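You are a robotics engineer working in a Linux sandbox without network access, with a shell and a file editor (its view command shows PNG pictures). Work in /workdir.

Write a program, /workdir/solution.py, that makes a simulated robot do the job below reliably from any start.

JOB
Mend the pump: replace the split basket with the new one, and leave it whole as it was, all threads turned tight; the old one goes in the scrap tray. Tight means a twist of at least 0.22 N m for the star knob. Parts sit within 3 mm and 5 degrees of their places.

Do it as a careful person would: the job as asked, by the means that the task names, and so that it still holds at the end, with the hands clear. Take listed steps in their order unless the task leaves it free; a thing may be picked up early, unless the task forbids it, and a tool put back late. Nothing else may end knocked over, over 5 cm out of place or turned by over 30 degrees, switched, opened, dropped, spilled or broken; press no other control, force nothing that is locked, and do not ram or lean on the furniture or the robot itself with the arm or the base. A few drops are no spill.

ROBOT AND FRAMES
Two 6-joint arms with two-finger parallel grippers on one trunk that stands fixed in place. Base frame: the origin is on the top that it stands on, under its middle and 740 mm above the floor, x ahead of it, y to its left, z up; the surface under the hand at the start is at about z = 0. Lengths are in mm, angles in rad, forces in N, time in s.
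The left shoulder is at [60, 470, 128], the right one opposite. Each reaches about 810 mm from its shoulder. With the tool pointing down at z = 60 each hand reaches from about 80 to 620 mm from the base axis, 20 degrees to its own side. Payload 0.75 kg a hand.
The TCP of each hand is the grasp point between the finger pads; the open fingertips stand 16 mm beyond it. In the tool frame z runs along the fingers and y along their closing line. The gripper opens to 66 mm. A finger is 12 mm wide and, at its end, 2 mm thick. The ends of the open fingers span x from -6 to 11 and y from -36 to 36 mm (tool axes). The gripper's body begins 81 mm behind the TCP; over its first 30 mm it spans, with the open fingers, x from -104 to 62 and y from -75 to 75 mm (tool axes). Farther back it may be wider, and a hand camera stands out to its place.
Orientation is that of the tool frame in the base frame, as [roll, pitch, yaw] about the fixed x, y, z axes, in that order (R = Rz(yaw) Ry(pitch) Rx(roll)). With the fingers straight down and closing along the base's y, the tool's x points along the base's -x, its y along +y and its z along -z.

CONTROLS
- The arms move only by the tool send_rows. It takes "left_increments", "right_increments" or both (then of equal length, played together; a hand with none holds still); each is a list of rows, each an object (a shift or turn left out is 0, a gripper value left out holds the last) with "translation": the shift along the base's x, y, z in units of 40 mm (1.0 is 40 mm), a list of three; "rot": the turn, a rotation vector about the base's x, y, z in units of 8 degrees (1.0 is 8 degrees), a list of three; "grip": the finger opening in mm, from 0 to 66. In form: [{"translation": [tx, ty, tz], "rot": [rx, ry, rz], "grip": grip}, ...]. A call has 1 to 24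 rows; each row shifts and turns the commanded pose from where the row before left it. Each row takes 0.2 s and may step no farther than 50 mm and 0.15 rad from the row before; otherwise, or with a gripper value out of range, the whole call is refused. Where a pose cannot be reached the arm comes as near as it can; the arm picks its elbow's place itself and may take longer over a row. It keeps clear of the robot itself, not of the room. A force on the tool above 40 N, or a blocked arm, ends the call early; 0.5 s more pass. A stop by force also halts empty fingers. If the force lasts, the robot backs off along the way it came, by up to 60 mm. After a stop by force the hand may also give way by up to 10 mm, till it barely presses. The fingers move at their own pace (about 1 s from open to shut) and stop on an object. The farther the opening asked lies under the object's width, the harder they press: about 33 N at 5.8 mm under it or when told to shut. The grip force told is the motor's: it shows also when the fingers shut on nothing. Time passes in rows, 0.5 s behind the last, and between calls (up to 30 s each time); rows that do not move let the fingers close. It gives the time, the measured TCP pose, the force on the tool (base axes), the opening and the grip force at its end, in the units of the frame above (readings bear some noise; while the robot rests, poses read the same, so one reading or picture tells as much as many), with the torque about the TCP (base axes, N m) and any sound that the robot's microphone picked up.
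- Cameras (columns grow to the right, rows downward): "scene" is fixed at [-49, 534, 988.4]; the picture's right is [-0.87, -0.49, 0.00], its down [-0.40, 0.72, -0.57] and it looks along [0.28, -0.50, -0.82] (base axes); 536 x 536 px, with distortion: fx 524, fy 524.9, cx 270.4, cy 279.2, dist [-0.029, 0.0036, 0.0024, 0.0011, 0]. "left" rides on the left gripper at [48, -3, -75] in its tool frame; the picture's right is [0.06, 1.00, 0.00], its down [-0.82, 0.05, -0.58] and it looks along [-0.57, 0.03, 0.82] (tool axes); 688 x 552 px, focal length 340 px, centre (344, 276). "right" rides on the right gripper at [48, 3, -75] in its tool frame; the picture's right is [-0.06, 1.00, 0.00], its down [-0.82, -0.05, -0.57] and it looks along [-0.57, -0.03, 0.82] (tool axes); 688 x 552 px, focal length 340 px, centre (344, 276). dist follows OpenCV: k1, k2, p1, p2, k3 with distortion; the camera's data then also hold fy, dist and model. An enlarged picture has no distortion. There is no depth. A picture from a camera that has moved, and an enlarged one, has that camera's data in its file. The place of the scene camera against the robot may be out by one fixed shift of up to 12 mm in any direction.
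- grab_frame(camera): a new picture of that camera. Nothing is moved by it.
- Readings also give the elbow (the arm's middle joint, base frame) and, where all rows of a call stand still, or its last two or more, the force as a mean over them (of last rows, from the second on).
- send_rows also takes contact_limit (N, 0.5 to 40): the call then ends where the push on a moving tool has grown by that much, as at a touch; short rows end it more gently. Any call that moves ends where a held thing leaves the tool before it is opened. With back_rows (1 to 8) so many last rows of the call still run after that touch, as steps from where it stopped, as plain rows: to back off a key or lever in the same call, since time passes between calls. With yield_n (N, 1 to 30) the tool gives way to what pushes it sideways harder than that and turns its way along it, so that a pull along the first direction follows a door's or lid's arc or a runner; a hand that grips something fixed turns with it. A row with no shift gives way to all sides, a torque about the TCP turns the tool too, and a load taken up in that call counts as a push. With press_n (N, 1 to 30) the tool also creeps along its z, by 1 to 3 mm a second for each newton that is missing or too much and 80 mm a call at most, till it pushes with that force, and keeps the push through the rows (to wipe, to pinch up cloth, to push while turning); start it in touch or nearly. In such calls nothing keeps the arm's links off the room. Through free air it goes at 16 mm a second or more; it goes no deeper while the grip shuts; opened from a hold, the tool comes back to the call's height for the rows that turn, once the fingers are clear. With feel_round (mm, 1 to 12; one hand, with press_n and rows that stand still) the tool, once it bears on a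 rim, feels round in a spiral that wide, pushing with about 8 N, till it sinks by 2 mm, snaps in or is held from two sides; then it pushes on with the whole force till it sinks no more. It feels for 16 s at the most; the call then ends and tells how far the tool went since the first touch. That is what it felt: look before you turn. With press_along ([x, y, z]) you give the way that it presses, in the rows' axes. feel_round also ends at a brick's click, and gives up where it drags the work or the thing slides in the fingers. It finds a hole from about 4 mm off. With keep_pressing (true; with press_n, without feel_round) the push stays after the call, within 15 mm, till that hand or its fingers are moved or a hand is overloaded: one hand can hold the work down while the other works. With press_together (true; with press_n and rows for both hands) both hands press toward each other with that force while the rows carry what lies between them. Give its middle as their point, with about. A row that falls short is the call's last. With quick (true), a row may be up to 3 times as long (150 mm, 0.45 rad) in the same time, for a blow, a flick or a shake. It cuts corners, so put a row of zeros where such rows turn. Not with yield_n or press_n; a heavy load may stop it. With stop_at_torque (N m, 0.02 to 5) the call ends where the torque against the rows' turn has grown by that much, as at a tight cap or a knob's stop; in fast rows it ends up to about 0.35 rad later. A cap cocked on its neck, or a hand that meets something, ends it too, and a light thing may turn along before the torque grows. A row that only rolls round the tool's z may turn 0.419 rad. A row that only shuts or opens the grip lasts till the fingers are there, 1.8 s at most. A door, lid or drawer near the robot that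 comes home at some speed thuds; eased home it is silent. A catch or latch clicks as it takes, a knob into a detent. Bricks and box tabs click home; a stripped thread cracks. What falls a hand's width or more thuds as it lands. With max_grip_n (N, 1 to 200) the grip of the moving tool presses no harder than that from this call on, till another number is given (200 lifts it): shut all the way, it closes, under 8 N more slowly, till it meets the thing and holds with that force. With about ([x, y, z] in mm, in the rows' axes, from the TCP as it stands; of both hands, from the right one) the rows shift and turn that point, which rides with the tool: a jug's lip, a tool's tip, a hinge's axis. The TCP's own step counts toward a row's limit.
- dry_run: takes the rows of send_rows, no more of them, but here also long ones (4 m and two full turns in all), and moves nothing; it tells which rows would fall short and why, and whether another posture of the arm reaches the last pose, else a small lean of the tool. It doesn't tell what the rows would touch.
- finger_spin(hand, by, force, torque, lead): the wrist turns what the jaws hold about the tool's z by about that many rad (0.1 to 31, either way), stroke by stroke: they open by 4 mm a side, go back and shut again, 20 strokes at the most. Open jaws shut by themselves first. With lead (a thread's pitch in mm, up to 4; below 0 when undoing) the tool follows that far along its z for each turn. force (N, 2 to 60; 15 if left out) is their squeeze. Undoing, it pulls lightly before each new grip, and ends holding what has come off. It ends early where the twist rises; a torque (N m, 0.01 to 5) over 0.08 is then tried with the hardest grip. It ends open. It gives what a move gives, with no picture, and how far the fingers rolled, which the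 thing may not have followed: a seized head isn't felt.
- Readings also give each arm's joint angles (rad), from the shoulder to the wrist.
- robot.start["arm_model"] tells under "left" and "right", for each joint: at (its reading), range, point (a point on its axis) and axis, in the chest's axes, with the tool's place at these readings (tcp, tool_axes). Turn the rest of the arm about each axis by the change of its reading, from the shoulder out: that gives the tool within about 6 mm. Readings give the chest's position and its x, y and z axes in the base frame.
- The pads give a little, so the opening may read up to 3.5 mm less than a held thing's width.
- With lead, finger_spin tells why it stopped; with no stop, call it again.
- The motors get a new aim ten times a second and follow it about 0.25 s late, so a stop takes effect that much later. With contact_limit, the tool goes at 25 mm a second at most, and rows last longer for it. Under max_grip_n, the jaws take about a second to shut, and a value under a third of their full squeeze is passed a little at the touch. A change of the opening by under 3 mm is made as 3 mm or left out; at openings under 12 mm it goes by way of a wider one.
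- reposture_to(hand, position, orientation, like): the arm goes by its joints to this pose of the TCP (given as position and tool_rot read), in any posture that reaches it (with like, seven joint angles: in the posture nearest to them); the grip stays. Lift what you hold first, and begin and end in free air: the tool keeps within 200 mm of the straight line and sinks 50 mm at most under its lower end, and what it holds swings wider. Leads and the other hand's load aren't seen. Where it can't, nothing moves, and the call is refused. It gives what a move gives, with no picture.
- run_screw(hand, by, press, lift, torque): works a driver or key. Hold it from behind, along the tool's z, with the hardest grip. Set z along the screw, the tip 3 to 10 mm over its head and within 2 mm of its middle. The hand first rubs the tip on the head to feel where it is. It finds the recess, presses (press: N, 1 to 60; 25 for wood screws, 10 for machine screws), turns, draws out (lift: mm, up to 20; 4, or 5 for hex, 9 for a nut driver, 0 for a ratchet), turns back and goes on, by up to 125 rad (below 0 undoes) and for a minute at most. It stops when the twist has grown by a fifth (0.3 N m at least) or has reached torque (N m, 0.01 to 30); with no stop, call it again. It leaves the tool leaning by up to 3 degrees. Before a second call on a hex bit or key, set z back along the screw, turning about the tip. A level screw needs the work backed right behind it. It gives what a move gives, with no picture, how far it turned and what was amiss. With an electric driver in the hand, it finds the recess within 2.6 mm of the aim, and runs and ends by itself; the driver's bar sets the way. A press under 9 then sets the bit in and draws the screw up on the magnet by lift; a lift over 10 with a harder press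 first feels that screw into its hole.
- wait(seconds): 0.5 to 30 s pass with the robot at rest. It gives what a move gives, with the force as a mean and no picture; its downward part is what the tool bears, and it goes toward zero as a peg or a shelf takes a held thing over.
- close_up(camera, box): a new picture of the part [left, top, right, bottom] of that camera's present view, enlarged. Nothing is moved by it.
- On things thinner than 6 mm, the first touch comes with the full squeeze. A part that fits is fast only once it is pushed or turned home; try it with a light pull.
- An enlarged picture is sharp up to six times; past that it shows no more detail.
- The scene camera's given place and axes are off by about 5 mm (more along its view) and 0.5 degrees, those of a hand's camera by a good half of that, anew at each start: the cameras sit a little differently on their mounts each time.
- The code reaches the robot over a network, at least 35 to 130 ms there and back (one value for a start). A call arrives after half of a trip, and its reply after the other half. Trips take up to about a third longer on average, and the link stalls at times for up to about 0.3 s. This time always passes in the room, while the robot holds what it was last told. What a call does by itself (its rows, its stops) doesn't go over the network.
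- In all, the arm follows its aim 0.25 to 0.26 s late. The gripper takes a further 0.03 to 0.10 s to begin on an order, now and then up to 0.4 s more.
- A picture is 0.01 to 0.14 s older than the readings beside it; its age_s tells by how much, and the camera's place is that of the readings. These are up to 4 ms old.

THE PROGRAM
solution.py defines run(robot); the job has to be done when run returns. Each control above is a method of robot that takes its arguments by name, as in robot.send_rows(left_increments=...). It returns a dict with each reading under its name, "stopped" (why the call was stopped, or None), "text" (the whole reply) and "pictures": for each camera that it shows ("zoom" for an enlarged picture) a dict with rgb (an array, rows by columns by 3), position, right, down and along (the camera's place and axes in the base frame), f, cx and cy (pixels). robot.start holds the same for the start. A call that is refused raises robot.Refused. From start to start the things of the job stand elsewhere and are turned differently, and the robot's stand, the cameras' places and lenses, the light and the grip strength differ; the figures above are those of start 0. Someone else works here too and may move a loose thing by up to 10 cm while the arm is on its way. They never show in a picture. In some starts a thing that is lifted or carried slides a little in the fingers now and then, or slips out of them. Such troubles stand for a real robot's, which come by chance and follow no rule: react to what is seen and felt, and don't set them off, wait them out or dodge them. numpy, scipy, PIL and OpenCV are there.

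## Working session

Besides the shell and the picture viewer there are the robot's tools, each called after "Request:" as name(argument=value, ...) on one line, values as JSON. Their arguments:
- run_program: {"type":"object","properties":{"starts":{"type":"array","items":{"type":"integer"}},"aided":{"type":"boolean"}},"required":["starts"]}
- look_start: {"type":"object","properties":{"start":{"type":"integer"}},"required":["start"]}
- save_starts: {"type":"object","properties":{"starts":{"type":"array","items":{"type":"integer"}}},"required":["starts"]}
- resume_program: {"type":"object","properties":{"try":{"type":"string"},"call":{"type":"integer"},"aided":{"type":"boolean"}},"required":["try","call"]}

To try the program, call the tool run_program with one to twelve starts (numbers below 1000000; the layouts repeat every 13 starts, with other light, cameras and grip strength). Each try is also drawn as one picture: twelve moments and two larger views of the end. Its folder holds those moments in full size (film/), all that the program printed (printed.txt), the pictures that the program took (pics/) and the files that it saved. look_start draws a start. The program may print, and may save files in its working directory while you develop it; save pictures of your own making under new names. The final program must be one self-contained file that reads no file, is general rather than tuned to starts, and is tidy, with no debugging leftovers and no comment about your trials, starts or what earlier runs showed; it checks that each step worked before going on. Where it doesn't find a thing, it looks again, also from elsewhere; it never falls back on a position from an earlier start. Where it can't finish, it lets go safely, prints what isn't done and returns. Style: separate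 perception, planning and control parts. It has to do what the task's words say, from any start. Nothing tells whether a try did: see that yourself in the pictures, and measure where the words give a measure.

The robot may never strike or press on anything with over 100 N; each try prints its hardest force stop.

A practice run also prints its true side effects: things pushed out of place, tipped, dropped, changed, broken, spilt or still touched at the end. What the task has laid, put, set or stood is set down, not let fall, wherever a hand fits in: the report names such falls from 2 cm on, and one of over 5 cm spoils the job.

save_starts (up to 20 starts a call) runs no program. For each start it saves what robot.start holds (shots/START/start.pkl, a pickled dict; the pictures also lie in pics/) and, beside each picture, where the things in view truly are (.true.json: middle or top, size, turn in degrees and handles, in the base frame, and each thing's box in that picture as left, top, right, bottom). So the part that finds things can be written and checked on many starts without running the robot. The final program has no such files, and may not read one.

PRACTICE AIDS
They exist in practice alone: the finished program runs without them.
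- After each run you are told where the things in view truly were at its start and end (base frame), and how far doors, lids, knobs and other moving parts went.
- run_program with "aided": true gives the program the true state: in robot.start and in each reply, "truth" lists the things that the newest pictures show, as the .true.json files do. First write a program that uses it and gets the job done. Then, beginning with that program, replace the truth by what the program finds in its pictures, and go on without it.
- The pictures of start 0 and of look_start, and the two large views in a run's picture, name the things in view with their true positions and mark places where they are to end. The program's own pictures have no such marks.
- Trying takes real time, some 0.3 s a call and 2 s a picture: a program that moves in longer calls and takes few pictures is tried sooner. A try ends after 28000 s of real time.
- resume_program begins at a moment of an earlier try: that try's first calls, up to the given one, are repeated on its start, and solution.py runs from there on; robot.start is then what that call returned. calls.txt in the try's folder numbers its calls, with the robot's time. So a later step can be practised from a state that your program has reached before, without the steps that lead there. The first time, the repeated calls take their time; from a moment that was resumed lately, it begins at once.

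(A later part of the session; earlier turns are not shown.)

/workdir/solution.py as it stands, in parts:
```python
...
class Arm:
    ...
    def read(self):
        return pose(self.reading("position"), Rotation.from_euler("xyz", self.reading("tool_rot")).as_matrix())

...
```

```bash
cd /workdir && ls && ls bak && wc -l src/*.py && cat mk.sh && cat dev/go.py | head -80 && ls runs | tail -5
```

```text
__pycache__
bak
dev
dv.sh
ev.sh
last.sh
mk.sh
pics
runs
shots
solution.py
src
start0
tools
src_021
src_025
src_027
src_028
src_029
src_030
src_033
src_034
src_035
   113 src/a_geom.py
   144 src/b_shape.py
   125 src/c_parts.py
   228 src/d_view.py
    37 src/e_hand.py
   215 src/e_scan.py
    54 src/f_error.py
    87 src/f_world.py
    95 src/g_kin.py
   370 src/h_plan.py
   292 src/k_arm.py
   405 src/m_hand.py
   215 src/n_scout.py
   158 src/z_main.py
  2538 total
#!/bin/sh
cd /workdir; cat src/*.py dev/x.py "$@" > solution.py
_view=Arm.view
def view(s):
    if time.time()-T0>4200: raise Failure('dev: out of real time')
    return _view(s)
Arm.view=view
def main(R): whole(fresh(R))
035_start163
035_start164
036_start158
036_start162
036_start163
```

```bash
cd /workdir && cat src/z_main.py
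```

```text
# =============================================================================
# Control: the job
# =============================================================================


class Job:
    def __init__(self, robot):
        self.world = world = World()
        arms = [Arm(robot, side) for side in ("left", "right")]
        self.planner = Planner(world, {arm.side: arm.chain for arm in arms})
        self.hands = {arm.side: Hand(arm, world, self.planner) for arm in arms}
        self.scout = Scout(robot, world, self.hands)
        self.steps = ([(part, ANYWHERE) for part in world.knobs + [world.bar, world.lid]] + [(world.old, TRAY_PLACE)]
                      + [(part, SEAT) for part in [world.new, world.lid, world.bar] + world.knobs])

    def run(self):
        self.prepare()
        self.work()
        self.scout.review()
        if not self.is_in_tray(self.world.old):
            self.steps.append((self.world.old, TRAY_PLACE))
            self.work()

    def work(self):
        while self.steps:
            self.bring(*self.steps[0])
            self.steps.pop(0)

    def prepare(self):
        self.scout.survey()
        for swings in ((45, 0), (90, 20)):
            self.scout.map_table(swings)
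            if self.planner.keep_berths():
                return
        raise Failure("there is no room on the table for the parts")

    def bring(self, part, goal):
        """Carry a part, and put right what goes wrong, till it is seen at its goal."""
        trouble = None
        for _ in range(12):
            try:
                if trouble is not None:
                    self.empty_hand(part)
                    self.scout.track(part)
                    trouble = None
                else:
                    self.carry(part, goal)
                if self.has_arrived(part, goal):
                    return
            except Mishap as mishap:
                print(f"While bringing the {part.name} to the {goal}: {mishap}.")
                trouble = mishap
        raise Failure(str(trouble or f"the {part.name} does not come to rest at its place"))

    def plan(self, part, goal):
        """The way to carry a part; failing one, everything is looked at again, and then any hold will do."""
        way = self.planner.carry(part, goal)
        if way is None:
            self.scout.take_stock()
            self.scout.map_table((70, 35, 0))
            way = self.planner.carry(part, goal)
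        if way is None and not part.fallen:
            part.cramped = True
            way = self.planner.carry(part, goal)
        if way is None:
            raise Failure(f"no hand can bring the {part.name} to the {goal}")
        return way

    def carry(self, part, goal):
        """Take a part to its goal, or a stage toward it."""
        scout = self.scout
        scout.review()
        side = self.plan(part, goal).side
        if goal == TRAY_PLACE:
            scout.find(self.world.tray)
        if goal == SEAT or part.mount is not None:
            scout.find_pump(side)
        if part.mount is None:
            scout.find(part, side)
        way = self.plan(part, goal)
        hand, fallen = scout.engage(way.side), part.fallen
        if goal == SEAT and part.kind is STAR_KNOB and part.mount is not None and not part.tight:
            hand.screw_home(part, False)
        else:
            hand.take(part, way.hold)
        if hand.part is not None:
            self.put(hand, way.goal, way.relay)
            if fallen:
                scout.track(part)
            elif way.goal != SEAT:
                hand.see_closely(part)

    def put(self, hand, goal, place=None):
        """Bring the held part to a place at its goal, planning anew where things have been moved meanwhile."""
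        for _ in range(3):
            options = self.planner.places(hand.side, hand.part, hand.hold, goal) if place is None else [(0.0, place)]
            place = hand.hover([frame for _, frame in options], goal == SEAT)
            if not self.scout.review():
                break
            place = None
        else:
            raise Mishap("things don't stay where they are")
        if goal == SEAT:
            hand.fit_on(place)
        else:
            hand.set_down(place)

    def empty_hand(self, part):
        hand = self.scout.hand
        hand.come_clear(part)
        if hand.part is not None:
            self.put(hand, ANYWHERE)

    def has_arrived(self, part, goal):
        if goal == SEAT:
            return part.mount is not None and (part.tight or part.kind is not STAR_KNOB) and self.is_seated(part)
        if part.frame is None or goal == ANYWHERE:
            return part.frame is not None and not part.fallen
        if length((part.frame - self.world.tray.frame)[:2, 3]) < 110:
            self.scout.find(self.world.tray, self.scout.hand.side)
        return self.is_in_tray(part)

    def is_in_tray(self, part):
        middle = within(self.world.tray.frame, transform(part.frame, part.kind.middle))
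        return np.abs(middle[:2]).max() < 40 and middle[2] < 72

    def is_seated(self, part):
        """Look at how a part sits on the pump."""
        if not self.scout.sees_on_pump(part):
            raise Mishap(f"the {part.name} is not on the pump")
        miss = difference(part.mount, part.seat)
        turn = wrap(yaw_of(part.mount) - yaw_of(part.seat), part.kind.period) if part.kind.flat else 0.0
        if length(miss[:2]) > 4.5 or abs(miss[2]) > 2.8 or max(lean_of(part.mount), abs(turn)) > 4 * DEG:
            return False
        part.mount, part.berth = levelled(part.mount, part.seat[2, 3]), None
        return True

    def leave(self):
        """Set down what is still held and take the hands away."""
        for _ in range(3 if self.steps and self.scout.hand is not None else 0):
            with suppress(Mishap, Failure):
                self.empty_hand(self.steps[0][0])
                break
        for hand in self.hands.values():
            with suppress(Mishap, Failure):
                hand.rest()


def run(robot):
    job = Job(robot)
    try:
        job.run()
    except (Failure, Mishap) as trouble:
        print(f"Stopped: {trouble}.")
        print("Not done: " + "; ".join(f"{part.name} to the {goal}" for part, goal in job.steps) + ".")
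    job.leave()
```

```bash
cd /workdir && cp -r src bak/src_037 && ./mk.sh dev/go.py && python3 -c "import ast;ast.parse(open('solution.py').read())" && cat src/n_scout.py
```

```text
# =============================================================================
# Control: finding things
# =============================================================================


class Scout:
    """Finds things: any camera may guess where one is, a hand's camera makes sure."""

    MIDDLE = np.array([200.0, 0.0, 0.0])

    def __init__(self, robot, world, hands):
        self.robot, self.world, self.hands = robot, world, hands
        self.shift = np.zeros(3)    # of the scene camera from its given place
        self.hand = None            # the one at work
        self.reviewed = None        # the overview in which things were last checked

    def engage(self, side):
        """A hand, once the other one is out of its way."""
        for other in self.hands.values():
            if other.side != side:
                other.rest()
        self.hand = self.hands[side]
        return self.hand

    def nearest(self, point):
        return min(self.hands, key=lambda side: length(point - self.hands[side].arm.chain.shoulder))

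    def overview(self):
        """A new picture from the scene camera, with the arms masked out."""
        view = View(self.robot.grab_frame(camera="scene")["pictures"]["scene"])
        view.frame = shifted(view.frame, self.shift)
        for hand in self.hands.values():
            marks = hand.arm.chain.middle_line(hand.arm.q)
            for first in range(len(marks) - 1):
                view.block(marks[first:first + 2], 50)
            view.block(transform(hand.arm.read, hand.points()), 10)
        return view

    def views(self, near):
        """Pictures to search in, each with the middle and half the side of the area that it is good for."""
        if near is not None:
            with suppress(Mishap):
                yield self.engage(self.nearest(near)).look_at(near * (1, 1, 0), 400), near * (1, 1, 0), 250
        for hand in self.hands.values():
            hand.rest()
        if self.reviewed is not None:
            yield self.overview().changed_since(self.reviewed), self.MIDDLE, 520
        yield self.overview(), self.MIDDLE, 520
        for swing in (40, 0, 75):
            for side in self.hands:
                hand = self.engage(side)
                hand.rest(swing * DEG)
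                view = hand.view()
                yield view, (view.eye + 350 * view.frame[:3, 2]) * (1, 1, 0), 300
            yield self.overview(), self.MIDDLE, 520
        for side, hand in self.hands.items():
            shoulder = hand.arm.chain.shoulder * (1, 1, 0)
            point = shoulder + (110, -math.copysign(110, shoulder[1]), 0)
            with suppress(Mishap):
                yield self.engage(side).look_at(point, 400), point, 250

    def guesses(self, shape, period, near, taken=()):
        """Frames at which a shape seems to stand, away from the taken ones, as long as there are views."""
        for view, centre, half in self.views(near):
            for fit in candidates(view, shape, period, centre, half, taken)[:2]:
                if fit.is_good(0.35, 16):
                    yield levelled(fit.frame, 0.0)

    def find_pump(self, side=None, but=None):
        """Make sure of the pump's place, first with the given hand; but is a part that may have come off it."""
        world = self.world
        if side is not None:
            hand = self.engage(side)
            if hand.see_pump(hand.look_at(transform(world.pump, UP * 200), 260), (NUDGED, MOVED), but=but):
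                return
        for guess in self.guesses(world.pump_shape(but), TURN, None if side is None else world.pump[:3, 3]):
            hand = self.engage(self.nearest(guess[:3, 3]))
            with suppress(Mishap):
                if hand.see_pump(hand.look_at(transform(guess, UP * 200), 290), (GUESSED,), guess, but):
                    return
        raise Failure("the pump is nowhere to be seen")

    def find(self, part, side=None):
        """Make sure of the place of a part that is not on the pump."""
        def shows(side, guess, drift):
            hand, top = self.engage(side), transform(part.frame if guess is None else guess, 2 * part.kind.middle)
            with suppress(Mishap):
                return hand.see_loose(hand.look_at(top, 280), part, drift, guess)

        if part.frame is not None:
            part.trail = part.frame[:3, 3]
            if shows(side or self.nearest(part.trail), None, MOVED):
                return
            if part.kind.leans:
                return self.search(part)
        for guess in self.guesses(part.kind.shape, part.kind.period, part.trail, self.world.twins(part)):
            if shows(self.nearest(guess[:3, 3]), guess, GUESSED):
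                return
        raise Failure(f"the {part.name} is nowhere to be seen")

    def sightings(self, view, part, centre, half):
        """Fits of a part that may lie in any way up to half mm from centre, best first; its twin is masked out."""
        world = self.world
        for twin in world.twins(part):
            view.block(transform(twin, part.kind.shape.skin()), 3)
        areas = world.landing_areas(part, centre, half)
        return fallen_candidates(view, part.kind, areas, [(world.things(part), np.eye(4))])

    def inspect(self, part, point, support):
        """Look closely for a part near a point; gives its support there, and takes in how it lies if that will do."""
        world, hand = self.world, self.engage(self.nearest(point))
        view = hand.look_at(point, 230)
        if length((point - world.pump[:3, 3])[:2]) < 150:
            hand.see_pump(view, but=part)
        fits = [fit_freely(view, part.kind, guess.frame, hand.in_the_way(part), 9)
                for guess in self.sightings(view, part, point, 100)[:4]]
        fits = by_merit(fit for fit in fits
                        if fit.count > 0.3 * len(part.kind.whole.edges) and world.could_rest(part, fit.frame))
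        if fits and fits[0].support >= support:
            frame = fits[0].frame
            world.note_landing(part, frame)
            if lean_of(frame) < 12 * DEG and frame[2, 3] < 12 and not part.cramped:
                hand.see_loose(view, part, GUESSED, levelled(frame, 0.0))
        return fits[0].support if fits else 0.0

    def search(self, part):
        """Find a part, from its trail outward, however it lies; a poor match counts if there is no good one."""
        kind, tried = part.kind, {}
        for view, centre, half in self.views(part.trail):
            for guess in self.sightings(view, part, centre, half)[:6]:
                point = transform(guess.frame, kind.middle)
                untried = all(length(point - other) > 60 for other in tried)
                if untried and guess.is_good(0.45, 40) and self.world.table.clearance(point) > -30:
                    tried[tuple(point)] = 0.0
                    with suppress(Mishap):
                        tried[tuple(point)] = self.inspect(part, point, kind.proof)
                    if tried[tuple(point)] >= kind.proof:
                        return
        fair = kind.support + 0.05
        for point in sorted(tried, key=tried.get, reverse=True):
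            if tried[point] >= fair and self.inspect(part, np.array(point), fair) >= fair:
                return
        raise Failure(f"the {part.name} is nowhere to be seen")

    def sees_on_pump(self, part):
        """Look at how a part sits on the pump; tells whether it is there."""
        view = self.hand.look_at(transform(self.world.frame_of(part), UP * part.kind.handle), 200)
        self.hand.see_pump(view, (NUDGED, MOVED), but=part)
        return self.hand.see_mount(view, part, spread(3, 3, 4, 3, 3, 4))

    def track(self, part):
        """Find out where a part is after a mishap."""
        world = self.world
        if world.frame_of(part) is not None:
            part.trail = world.frame_of(part)[:3, 3]
        if part.frame is None and length((part.trail - (world.pump @ part.seat)[:3, 3])[:2]) < 80:
            part.mount = part.seat
            self.find_pump(self.hand.side, part)
        self.search(part)

    def review(self):
        """Follow, from the scene camera, things that have been moved; tells whether there were any."""
        world, view = self.world, self.overview()
        news, self.reviewed = view.changed_since(self.reviewed), view
        pump = followed(view, news, world.pump_shape(), TURN, 0.65, world.pump, [], [(world.loose(), np.eye(4))])
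        moved, world.pump = pump is not world.pump, pump
        for part in world.standing():
            kind, others = part.kind, [(world.things(part), np.eye(4))]
            frame = followed(view, news, kind.shape, kind.period, kind.proof, part.frame, world.twins(part), others)
            if frame is not part.frame and (kind is SCRAP_TRAY or has_colour(view, kind, frame, others)):
                moved, part.frame = True, frame
        return moved

    def take_stock(self):
        """Make sure of the places of all that stands about."""
        self.find_pump(self.nearest(self.world.pump[:3, 3]))
        for part in self.world.standing():
            self.find(part)

    @staticmethod
    def calibrate(hand):
        for swing in (20, 0, 50):
            hand.rest(swing * DEG)
            if hand.arm.calibrate():
                return
        raise Failure(f"the {hand.side} camera does not show its fingers")

    def survey(self):
        """Find the pump, the new basket and the tray."""
        world = self.world
        for side in self.hands:
            self.calibrate(self.engage(side))
        self.find_pump()
        self.find_pump(max(self.hands, key=lambda side: side != self.nearest(world.pump[:3, 3])))
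        for hand in self.hands.values():
            hand.rest()
        view = self.overview()
        fit = search_shape(view, world.pump_shape(), world.pump, spread(20, 20, 0.1, 0.01, 0.01, 0.01), radius=24)
        if fit.is_good(0.4):
            self.shift = (world.pump - fit.frame)[:3, 3]
        self.find(world.new)
        self.find(world.tray)
        self.reviewed = view

    def map_table(self, swings):
        """Add what the cameras show of the bare table, with each arm swung in by these angles (degrees)."""
        world = self.world
        for side in self.hands:
            hand = self.engage(side)
            for swing in swings:
                hand.rest(swing * DEG)
                for view, weight in ((self.overview(), 0.3), (hand.view(), 1.0)):
                    world.table.observe(view, weight, world.things(), world.things() + ROBOT)
```

```bash
cd /workdir && cat src/m_hand.py
```

```text
# =============================================================================
# Control: what one hand does with its camera and its fingers
# =============================================================================

NUDGED, SET_DOWN, MOVED, GUESSED = (1.5, 0.5), (4, 2), (12, 5), (25, 6)     # how far a thing may be off: mm, degrees
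FIRM, STRONG, MEDIUM, LIGHT, FAINT = 200, 20, 12, 8, 2                      # grips, N
SNUG, TIGHT = 0.14, 0.42                                                    # twists on a knob, N m
PROBES = ((0, 0), (1, 0), (-1, 0), (0, 0), (2, 0), (-2, 0), (0, 1), (0, -1),    # where to feel for a fit, by its play
          (1, 1), (-1, -1), (1, -1), (-1, 1))


def fit_part(view, kind, frame, doubt, pivot, others=(), radius=15):
    """Fit a part whose pose is roughly known; a knob may be turned any way."""
    turns = (0, -20, 20) if kind is STAR_KNOB else (0,)
    return best_of([search_shape(view, kind.shape, frame @ upright(0, 0, 0, turn * DEG), doubt, pivot, others, radius)
                    for turn in turns])


class Hand:
    def __init__(self, arm, world, planner):
        self.arm, self.side, self.world, self.planner = arm, arm.side, world, planner
        self.part = self.hold = None    # what is held, and its pose in the tool's frame

    # --- going ---

    def points(self):
        """Points on the hand and its load, in the tool's frame."""
        load = [] if self.part is None else [transform(self.hold, self.part.kind.shape.skin())]
        return np.vstack([hand_points(self.arm.opening)] + load)

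    def way_to(self, goal):
        return self.planner.route(self.side, self.arm.tool, goal, self.points(), self.world.things() + NO_GO)

    def travel(self, goal):
        """Go to a pose, clear of everything."""
        route = self.way_to(goal)
        if not route:
            raise Mishap(f"the {self.side} hand has no clear way")
        self.arm.sweep(route)

    def rest(self, swing=0.0):
        goal = self.planner.rest_pose(self.side, swing)
        if length(difference(goal, self.arm.tool) * [1, 1, 1, 200, 200, 200]) > 45:
            self.travel(goal)

    def look_at(self, point, distance):
        for goal in self.planner.look_poses(self.side, point, distance):
            route = self.way_to(goal)
            if route:
                self.arm.sweep(route)
                return self.view()
        raise Mishap(f"the {self.side} hand can't get a look")

    # --- seeing ---

    def view(self):
        """A new picture, from which the hold of a held part is corrected."""
        view = self.arm.view()
        if self.part is not None:
            self.see_hold(view)
        return view

    def see_hold(self, view):
        tool, kind = self.arm.tool, self.part.kind
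        if self.arm.opening < kind.width - 6:
            raise Mishap(f"the {self.part.name} slipped out of the fingers")
        axes = np.kron(np.eye(2), (tool @ self.hold)[:3, :3] @ level_axes(inverse(self.hold)))
        doubt = axes @ spread(0.6 if kind is CLAMP_BAR else 2.5, 0.5, 3, 1, 4, 1) @ axes.T
        if kind is STAR_KNOB:
            doubt += spread(0, 0, 0, 2, 2, 12)
        fit = fit_part(view, kind, tool @ self.hold, doubt, transform(tool @ self.hold, UP * kind.handle), radius=30)
        if fit.is_good(0.5):
            self.hold = inverse(tool) @ fit.frame
        return fit.is_good(0.5)

    def in_the_way(self, part=None):
        """What may hide a loose part, or else the pump, as (shape, frame) pairs."""
        things = self.world.loose() if part is None else self.world.things(part)
        held = [] if self.part is None else [(self.part.kind.shape, self.arm.tool @ self.hold)]
        return [(things, np.eye(4))] + held

    def see_pump(self, view, drifts=(NUDGED,), guess=None, but=None):
        """Correct the pump's place; tells whether the picture shows it."""
        for drift in drifts:
            frame = self.arm.locate(view, self.world.pump_shape(but), self.world.pump if guess is None else guess,
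                                    drift, self.in_the_way())
            if frame is not None:
                self.world.pump = frame
                return True
        return False

    def see_loose(self, view, part, drift=MOVED, guess=None):
        """Correct the place of a part that is not on its seat; tells whether the picture shows it."""
        if guess is None and part.fallen:
            fit = fit_freely(view, part.kind, part.frame, self.in_the_way(part), 60)
            frame = fit.frame if fit.is_good(part.kind.support) else None
        else:
            frame, others = part.frame if guess is None else guess, self.in_the_way(part)
            if part.kind is STRAINER_BASKET and drift != SET_DOWN:
                frame = frame @ handle_turn(view, self.arm.match(view, BASKET, frame, drift, others)[0].frame)
            frame = self.arm.locate(view, part.kind.shape, frame, drift, others, part.kind.support)
        if frame is not None:
            part.frame = frame
        return frame is not None

    def see_mount(self, view, part, doubt):
        """Correct where a part sits on the pump; tells whether the picture shows it."""
        frame = self.world.frame_of(part)
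        others = [(self.world.pump_shape(part), self.world.pump)]
        fit = fit_part(view, part.kind, frame, doubt, transform(frame, UP * part.kind.handle), others)
        if not fit.is_good(0.55):
            return False
        height, part.mount = part.mount[2, 3], inverse(self.world.pump) @ fit.frame
        if part.kind is STAR_KNOB and abs(part.mount[2, 3] - height) < 2.5:
            part.mount[2, 3] = height   # the count of its turns tells this far better than a picture
        return True

    def see_closely(self, part):
        """Correct the place of a part that is under the hand."""
        view = self.view()
        if part.mount is None:
            seen = self.see_loose(view, part, SET_DOWN)
        else:
            self.see_pump(view)
            seen = self.see_mount(view, part, spread(1.5, 1.5, 1, 0.3, 0.3, 12 if part.kind is STAR_KNOB else 1))
        if not seen:
            raise Mishap(f"the {part.name} is not where it was")

    # --- taking ---

    def reach(self, part, hold):
        """Put the open fingers round a part; gives the tool's axes there."""
        arm, world, kind = self.arm, self.world, part.kind
        before = world.frame_of(part)
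        arm.grip(opening_for(part))
        self.travel(backed(before @ inverse(hold)))
        self.see_closely(part)
        frame = world.frame_of(part)
        shift = transform(frame, UP * kind.handle) - transform(before, UP * kind.handle)
        grasp = frame @ inverse(hold) if part.flat else shifted(before @ inverse(hold), shift)
        arm.settle(backed(grasp), 3.0, tries=2)
        for _ in range(2):
            arm.glide(grasp, 8)
            if arm.tool[2, 3] < grasp[2, 3] + 6:
                break
        else:
            raise Mishap(f"the fingers met something at the {part.name}")
        arm.settle(grasp, 1.0, pad_of(kind), tries=4)
        return grasp[:3, :3]

    def clasp(self, part, force):
        """Shut the fingers on a part; gives the hold."""
        hold = inverse(self.arm.tool) @ self.world.frame_of(part)
        if not part.kind.width - 4.5 <= self.arm.grip(0, force) <= part.width + 4.5:
            raise Mishap(f"the fingers missed the {part.name}")
        return shifted(hold, (0, -transform(hold, UP * part.kind.handle)[1], 0))

    def adopt(self, part, hold):
        self.part, self.hold, self.arm.load = part, hold, part.kind.weight
        part.frame, part.mount, part.tight, part.cramped = None, None, False, False

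    def lift(self, height, guarded):
        """Draw the held part straight up; where guarded, bit by bit, letting go if it is caught."""
        arm, name = self.arm, self.part.name
        start = arm.tool
        for rise in (7, 16, 28) if guarded else ():
            arm.glide(shifted(start, UP * rise), 5, free=False)
            if arm.tool[2, 3] < start[2, 3] + rise - 9:
                arm.glide(start, 5, free=False)
                self.let_go()
                raise Mishap(f"the {name} is caught")
        arm.glide(shifted(start, UP * height), 10)

    def take(self, part, hold):
        on_pump, raised = part.mount is not None, self.world.frame_of(part)[2, 3] > RIM_Z / 2
        axes = self.reach(part, hold)
        if on_pump and part.kind is STAR_KNOB:
            Knobwork(self, part, axes).unscrew()
        else:
            self.adopt(part, self.clasp(part, FIRM))
            self.lift(lift_for(part, on_pump), on_pump or raised)
        self.view()

    def come_clear(self, part):
        """Get away from the work on a part after a mishap, with the part if it is still held."""
        arm = self.arm
        if self.part is not None and arm.grip(0, FIRM) < part.kind.width - 6:
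            self.let_go()
        if self.part is None:
            arm.grip(OPEN)
            if arm.tool[2, 3] < 300:
                self.withdraw()
            return
        frame = arm.tool @ self.hold
        on_pump = length((frame - self.world.pump @ part.seat)[:2, 3]) < 40
        rise = (part.seat[2, 3] if on_pump else 0.0) + lift_for(part, on_pump) - frame[2, 3]
        if rise > 5:
            self.lift(rise, on_pump and rise > 28)
        self.view()

    # --- putting ---

    def over(self, frame, height):
        """The tool pose that holds the part so high over frame."""
        return shifted(frame, UP * height) @ inverse(self.hold)

    def height_over(self, frame):
        return (self.arm.tool @ self.hold)[2, 3] - frame[2, 3]

    def lower(self, frame, beyond):
        """Lower the held part toward frame, and up to beyond mm past it, till it bears; gives its height over frame."""
        height = aim = self.height_over(frame)
        while aim > -beyond and height - aim < 4 + np.clip(height - 1, 0, 3):
            aim = min(aim, height + 2) - 3
            self.arm.glide(self.over(frame, aim), 4, free=False)
            height = self.height_over(frame)
        return height

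    def let_go(self):
        """Open the fingers; gives where the part was."""
        frame, part = self.arm.tool @ self.hold, self.part
        self.arm.relax()
        self.arm.grip(min(OPEN, max(self.arm.opening + 16, opening_for(part))))
        self.part, self.hold, self.arm.load, part.trail = None, None, 0.0, frame[:3, 3]
        return frame

    def withdraw(self):
        self.arm.glide(backed(self.arm.tool))

    def hover(self, places, on_pump):
        """Carry the held part to over the first of the places to which there is a way; gives that one."""
        for frame in places[:12]:
            route = self.way_to(self.over(frame, lift_for(self.part, on_pump) + (0 if on_pump else frame[2, 3])))
            if route:
                self.arm.sweep(route)
                return frame
        raise Mishap(f"the {self.side} hand can't get to a place for the {self.part.name}")

    def set_down(self, frame):
        """Stand the held part on the table or in the tray."""
        part = self.part
        self.view()
        self.arm.glide(self.over(frame, 12))
        if not -14 < self.lower(frame, 22) < 10:
            self.world.table.rule_out(frame[:3, 3])
            raise Mishap(f"the {part.name} finds no stand there")
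        part.frame = levelled(self.let_go(), frame[2, 3])
        self.withdraw()

    def fit_on(self, frame):
        """Put the held part on the pump."""
        arm, world, part, kind = self.arm, self.world, self.part, self.part.kind
        mount = shifted(inverse(world.pump) @ frame, UP * THREAD * (kind is STAR_KNOB))
        self.see_pump(self.view(), (NUDGED, MOVED))
        for offset in PROBES:
            arm.settle(self.over(world.pump @ mount, self.height_over(world.pump @ mount)), 3.0, tries=1)
            arm.glide(self.over(world.pump @ mount, kind.entry + 5), 8)
            self.see_pump(self.view())
            frame = shifted(world.pump @ mount, level_axes(arm.tool)[:, :2] @ offset * 1.4 * kind.play)
            arm.settle(self.over(frame, kind.entry + 3), 0.7 * kind.play, self.hold[:3, 3])
            if self.lower(frame, 8) < min(4.0, 0.6 * kind.entry):
                part.mount = mount
                if kind is not STAR_KNOB:
                    self.let_go()
                    return self.withdraw()
                if Knobwork(self, part, arm.tool[:3, :3]).takes_thread():
                    return self.screw_home(part, True)
        raise Mishap(f"the {part.name} does not go into its place")

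    def screw_home(self, knob, on_thread):
        """Screw down a knob that is on its stud; if it turns out not to be on the thread, it is left in the hand."""
        holds = self.planner.holds(self.side, knob, self.world.frame_of(knob), True)
        if not holds:
            raise Mishap("the star knob is out of reach")
        work = Knobwork(self, knob, self.reach(knob, holds[0][1]))
        if on_thread or not work.comes_off():
            work.screw()
            self.withdraw()


class Knobwork:
    """A hand at a knob on its stud.  Its turn counts clockwise from above, from the tool axes of the grasp."""

    def __init__(self, hand, knob, axes):
        self.hand, self.arm, self.world, self.knob, self.axes = hand, hand.arm, hand.world, knob, axes
        self.swing = hand.planner.swing(hand.side, self.world.frame_of(knob), axes)
        self.unseen = 0.0   # how far the knob has been turned since the last look at it

    @property
    def turn(self):
        return wrap(bearing(self.axes[:, 1]) - bearing(self.arm.tool[:3, 1]))

    def grasp(self, turn):
        return grasp_of(STAR_KNOB, self.world.frame_of(self.knob), turn_z(-turn) @ self.axes)

    def spin(self, turn, pace=0.41, press=0.0, **options):
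        """Bring the hand round the knob's axis to a turn; tells whether a torque limit ended that."""
        if hangs_straight(self.axes):
            return self.arm.roll(turn - self.turn, pace, **options)
        return self.arm.orbit(self.world.frame_of(self.knob)[:3, 3], turn - self.turn, pace, press, **options)

    def look(self):
        """Correct the pump's place by the knob's."""
        knob, before = self.knob, self.knob.mount
        if not self.hand.see_mount(self.hand.view(), knob, spread(1.5, 1.5, 2, 0.1, 0.1, 12)):
            raise Mishap("the star knob is not where it was")
        shift = self.world.pump[:3, :3] @ (knob.mount - before)[:3, 3]
        self.world.pump = shifted(self.world.pump, shift * (1, 1, 0))
        knob.mount = upright(*before[:2, 3], knob.mount[2, 3], yaw_of(knob.mount))
        self.unseen = 0.0

    def regrip(self, turn):
        """Let go and bring the open fingers round to a turn."""
        self.spin(turn, grip=opening_for(self.knob))
        if self.unseen > 1.5 * TURN:
            self.look()
        self.arm.settle(self.grasp(turn), 1.3, tries=3)

    def stroke(self, turn, force, limit, pace=0.41, press=0.0):
        """Grip the knob and go to a turn, or till the twist has grown by limit; gives the angle and whether it has."""
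        knob, before = self.knob, self.turn
        stiff = self.spin(turn, pace, press, grip=0, max_grip_n=force, stop_at_torque=limit)
        if abs(self.arm.opening - STAR_KNOB.width) > 4.5:
            raise Mishap("the fingers missed the star knob")
        angle = self.turn - before
        height = np.clip(knob.mount[2, 3] - angle * PITCH / TURN, KNOB_Z, KNOB_Z + THREAD)
        knob.mount = levelled(knob.mount @ upright(0, 0, 0, -angle), height)
        centred = length((self.arm.tool - self.grasp(self.turn))[:2, 3]) < 3
        self.unseen += abs(angle) if centred else math.inf
        return abs(angle), stiff

    def comes_off(self):
        """Draw the knob up with a grip too faint to lift the pump; tells whether it is still in the fingers then."""
        hand, arm, knob = self.hand, self.arm, self.knob
        start, hold = arm.tool, hand.clasp(knob, FAINT)
        with suppress(Mishap):
            for rise in (27, 33):
                if arm.tool[2, 3] < start[2, 3] + 23:
                    arm.glide(shifted(start, UP * rise), 5, free=False)
        if arm.tool[2, 3] > start[2, 3] + 21 and arm.opening > STAR_KNOB.width - 3:
            hand.adopt(knob, hold)
            arm.grip(0, FIRM)
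            return True
        arm.grip(opening_for(self.knob))
        self.unseen = math.inf
        return False

    def takes_thread(self):
        """Start the held knob, pressed on its stud, on the thread; where it doesn't take, it ends held over it."""
        self.hand.part = None
        self.stroke(0.6, FIRM, TIGHT, 0.2, 2.0)
        self.arm.relax()
        return not self.comes_off()

    def unscrew(self):
        """Turn the knob off its stud, so that it comes free in the middle of the final stroke; ends holding it."""
        final = min(self.swing, 1.6)
        left = (KNOB_Z + THREAD - self.knob.mount[2, 3]) / PITCH * TURN + final / 2
        if left < 1.5 * TURN and self.comes_off():
            return
        turned = 0.0
        while turned < 2.5 * THREAD / PITCH * TURN:
            start, last = min(left, self.swing), left < max(self.swing, final + 0.1)
            self.regrip(start)
            angle, stiff = self.stroke(0.0 if last else max(-self.swing, start - left + final),
                                       *((STRONG, 2.0) if turned < 2 else (LIGHT, TIGHT)))
            turned, left = turned + max(angle, 0.5), left - angle
            if last or stiff:
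                if self.comes_off():
                    return
                left = max(left, final)
        raise Mishap("the star knob does not come off")

    def screw(self):
        """Turn the knob down its thread and tighten it."""
        turned = 0.0
        while turned < 1.6 * THREAD / PITCH * TURN:
            self.regrip(-self.swing)
            left = (self.knob.mount[2, 3] - KNOB_Z) / PITCH * TURN
            angle, stiff = self.stroke(self.swing, MEDIUM, SNUG, 0.41 if left > 2 * self.swing + 0.5 else 0.11)
            turned += max(angle, 0.5)
            if (stiff or self.arm.twist > SNUG) and self.tighten():
                self.knob.mount, self.knob.tight = levelled(self.knob.mount, KNOB_Z), True
                return
        raise Mishap("the star knob does not go tight")

    def tighten(self):
        """Turn the knob slowly, grip by grip, till it stands the due twist; gives up if it still runs freely."""
        arm = self.arm
        self.unseen = math.inf
        for _ in range(6):
            self.regrip(0.0)
            arm.grip(0, FIRM)
            twists = [0.0]
            while len(twists) <= 10 and twists[-1] < TIGHT:
                arm.roll(0.03)
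                twists.append(arm.twist)
            if len(twists) <= 7:
                arm.grip(opening_for(self.knob))
                return True
            if max(twists[-3:]) < SNUG:
                break
        return False
```

Request:
run_program(starts=[158,162,163,145], aided=true)

```text
start 158: the program ran to its end; ended at 1832 s after 717 calls; force stops 0; side effects: none; picture: runs/037_start158/film.png
truly, at the start (base frame, mm): pool pump middle [328.0, -125.0, 117.0], turned -146.0 degrees; new basket middle [264.0, -365.0, 64.0], turned 88.0 degrees; strainer lid middle [388.0, -84.0, 184.0], turned -146.0 degrees; clamp bar middle [388.0, -84.0, 216.0], turned -56.0 degrees; star knob middle [341.0, -14.0, 237.0], turned -146.0 degrees; star knob middle [436.0, -153.0, 237.0], turned -146.0 degrees; split basket middle [388.0, -84.0, 117.0], turned -146.0 degrees; scrap tray top [400.0, 185.0, 4.0], turned -90.0 degrees; garden sliding door middle [567.0, 763.0, 394.0], slid to 1250.0 (shut 0.0, open 1250.0); leaflet middle [612.0, 310.0, 133.0], turned -91.0 degrees; scrap tray middle [400.0, 185.0, 18.0], turned -90.0 degrees
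truly, at the end (base frame, mm): pool pump middle [328.0, -125.0, 117.0], turned -146.0 degrees; new basket middle [387.0, -84.0, 117.0], turned 38.0 degrees; strainer lid middle [389.0, -83.0, 184.0], turned -143.0 degrees; clamp bar middle [388.0, -83.0, 216.0], turned -56.0 degrees; star knob middle [341.0, -15.0, 237.0], turned -125.0 degrees; star knob middle [436.0, -154.0, 237.0], turned -151.0 degrees; split basket middle [390.0, 186.0, 68.0], turned -132.0 degrees; scrap tray top [400.0, 185.0, 4.0], turned -90.0 degrees; garden sliding door middle [567.0, 763.0, 394.0], slid to 1250.0 (shut 0.0, open 1250.0); leaflet middle [612.0, 310.0, 133.0], turned -91.0 degrees
truly, parts that move: garden sliding door slides from 0 (shut) to 1250 (open) mm: 1250 at the start, 1250 to 1250 on the way, 1250 at the end
real 1991 steps left 0

start 162: the program ran to its end; ended at 1449 s after 629 calls; force stops 0; side effects: none; picture: runs/037_start162/film.png
truly, at the start (base frame, mm): pool pump middle [272.0, -103.0, 117.0], turned -85.0 degrees; new basket middle [339.0, -468.0, 64.0], turned -84.0 degrees; strainer lid middle [265.0, -30.0, 184.0], turned -85.0 degrees; clamp bar middle [265.0, -30.0, 216.0], turned 5.0 degrees; star knob middle [182.0, -38.0, 237.0], turned -85.0 degrees; star knob middle [349.0, -22.0, 237.0], turned -85.0 degrees; split basket middle [265.0, -30.0, 117.0], turned -85.0 degrees; scrap tray top [400.0, 185.0, 4.0], turned -90.0 degrees; garden sliding door middle [567.0, 763.0, 394.0], slid to 1250.0 (shut 0.0, open 1250.0); scrap tray middle [400.0, 185.0, 18.0], turned -90.0 degrees
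truly, at the end (base frame, mm): pool pump middle [271.0, -103.0, 117.0], turned -84.0 degrees; new basket middle [264.0, -32.0, 117.0], turned 99.0 degrees; strainer lid middle [265.0, -31.0, 184.0], turned -85.0 degrees; clamp bar middle [263.0, -31.0, 216.0], turned 5.0 degrees; star knob middle [181.0, -39.0, 237.0], turned -60.0 degrees; star knob middle [348.0, -23.0, 237.0], turned -107.0 degrees; split basket middle [398.0, 181.0, 68.0], turned -39.0 degrees; garden sliding door middle [567.0, 763.0, 394.0], slid to 1250.0 (shut 0.0, open 1250.0)
truly, parts that move: garden sliding door slides from 0 (shut) to 1250 (open) mm: 1250 at the start, 1250 to 1250 on the way, 1250 at the end
real 1507 steps left 0

start 163: the program ran to its end; ended at 622 s after 229 calls; force stops 0; side effects: none; picture: runs/037_start163/film.png
truly, at the start (base frame, mm): pool pump middle [278.0, -112.0, 117.0], turned -39.0 degrees; new basket middle [382.0, -446.0, 64.0], turned 80.0 degrees; strainer lid middle [222.0, -66.0, 184.0], turned -39.0 degrees; clamp bar middle [222.0, -66.0, 216.0], turned 51.0 degrees; star knob middle [169.0, -131.0, 237.0], turned -39.0 degrees; star knob middle [275.0, -1.0, 237.0], turned -39.0 degrees; split basket middle [222.0, -66.0, 117.0], turned -39.0 degrees; scrap tray top [400.0, 185.0, 4.0], turned -90.0 degrees; garden sliding door middle [567.0, 763.0, 394.0], slid to 1250.0 (shut 0.0, open 1250.0); scrap tray middle [400.0, 185.0, 18.0], turned -90.0 degrees
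truly, at the end (base frame, mm): pool pump middle [278.0, -112.0, 117.0], turned -39.0 degrees; new basket middle [382.0, -446.0, 64.0], turned 80.0 degrees; strainer lid middle [222.0, -66.0, 184.0], turned -39.0 degrees; clamp bar middle [221.0, -66.0, 216.0], turned 51.0 degrees; star knob middle [175.0, -150.0, 20.0], turned -108.0 degrees; star knob middle [253.0, 104.0, 15.0], turned -96.0 degrees; split basket middle [222.0, -66.0, 117.0], turned -39.0 degrees; scrap tray top [400.0, 185.0, 4.0], turned -90.0 degrees; garden sliding door middle [567.0, 763.0, 394.0], slid to 1250.0 (shut 0.0, open 1250.0)
truly, parts that move: garden sliding door slides from 0 (shut) to 1250 (open) mm: 1250 at the start, 1250 to 1250 on the way, 1250 at the end
While bringing the star knob to the table: stopped in row 6 (right hand): the held thing left the tool; the commanded pose is now the measured one.
FAILED no hand can bring the star knob to the table
real 651 steps left 9

start 145: the program ran to its end; ended at 925 s after 369 calls; force stops 0; side effects: none; picture: runs/037_start145/film.png
truly, at the start (base frame, mm): pool pump middle [328.0, -125.0, 117.0], turned -146.0 degrees; new basket middle [264.0, -365.0, 64.0], turned 88.0 degrees; strainer lid middle [388.0, -84.0, 184.0], turned -146.0 degrees; clamp bar middle [388.0, -84.0, 216.0], turned -56.0 degrees; star knob middle [341.0, -14.0, 237.0], turned -146.0 degrees; star knob middle [436.0, -153.0, 237.0], turned -146.0 degrees; split basket middle [388.0, -84.0, 117.0], turned -146.0 degrees; scrap tray top [400.0, 185.0, 4.0], turned -90.0 degrees; garden sliding door middle [567.0, 763.0, 394.0], slid to 1250.0 (shut 0.0, open 1250.0); leaflet middle [612.0, 310.0, 133.0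], turned -91.0 degrees; scrap tray middle [400.0, 185.0, 18.0], turned -90.0 degrees
truly, at the end (base frame, mm): pool pump middle [329.0, -126.0, 117.0], turned -146.0 degrees; new basket middle [264.0, -365.0, 64.0], turned 88.0 degrees; strainer lid middle [116.0, 164.0, 26.0], turned -111.0 degrees; clamp bar middle [93.0, -117.0, 7.0], turned -157.0 degrees; star knob middle [93.0, -257.0, 15.0], turned 158.0 degrees; star knob middle [235.0, 80.0, 15.0], turned -80.0 degrees; split basket middle [389.0, -85.0, 117.0], turned -146.0 degrees; scrap tray top [400.0, 185.0, 4.0], turned -90.0 degrees; garden sliding door middle [567.0, 763.0, 394.0], slid to 1250.0 (shut 0.0, open 1250.0); leaflet middle [612.0, 310.0, 133.0], turned -91.0 degrees
truly, parts that move: garden sliding door slides from 0 (shut) to 1250 (open) mm: 1250 at the start, 1250 to 1250 on the way, 1250 at the end
FAILED no hand can bring the split basket to the tray
real 915 steps left 6
```

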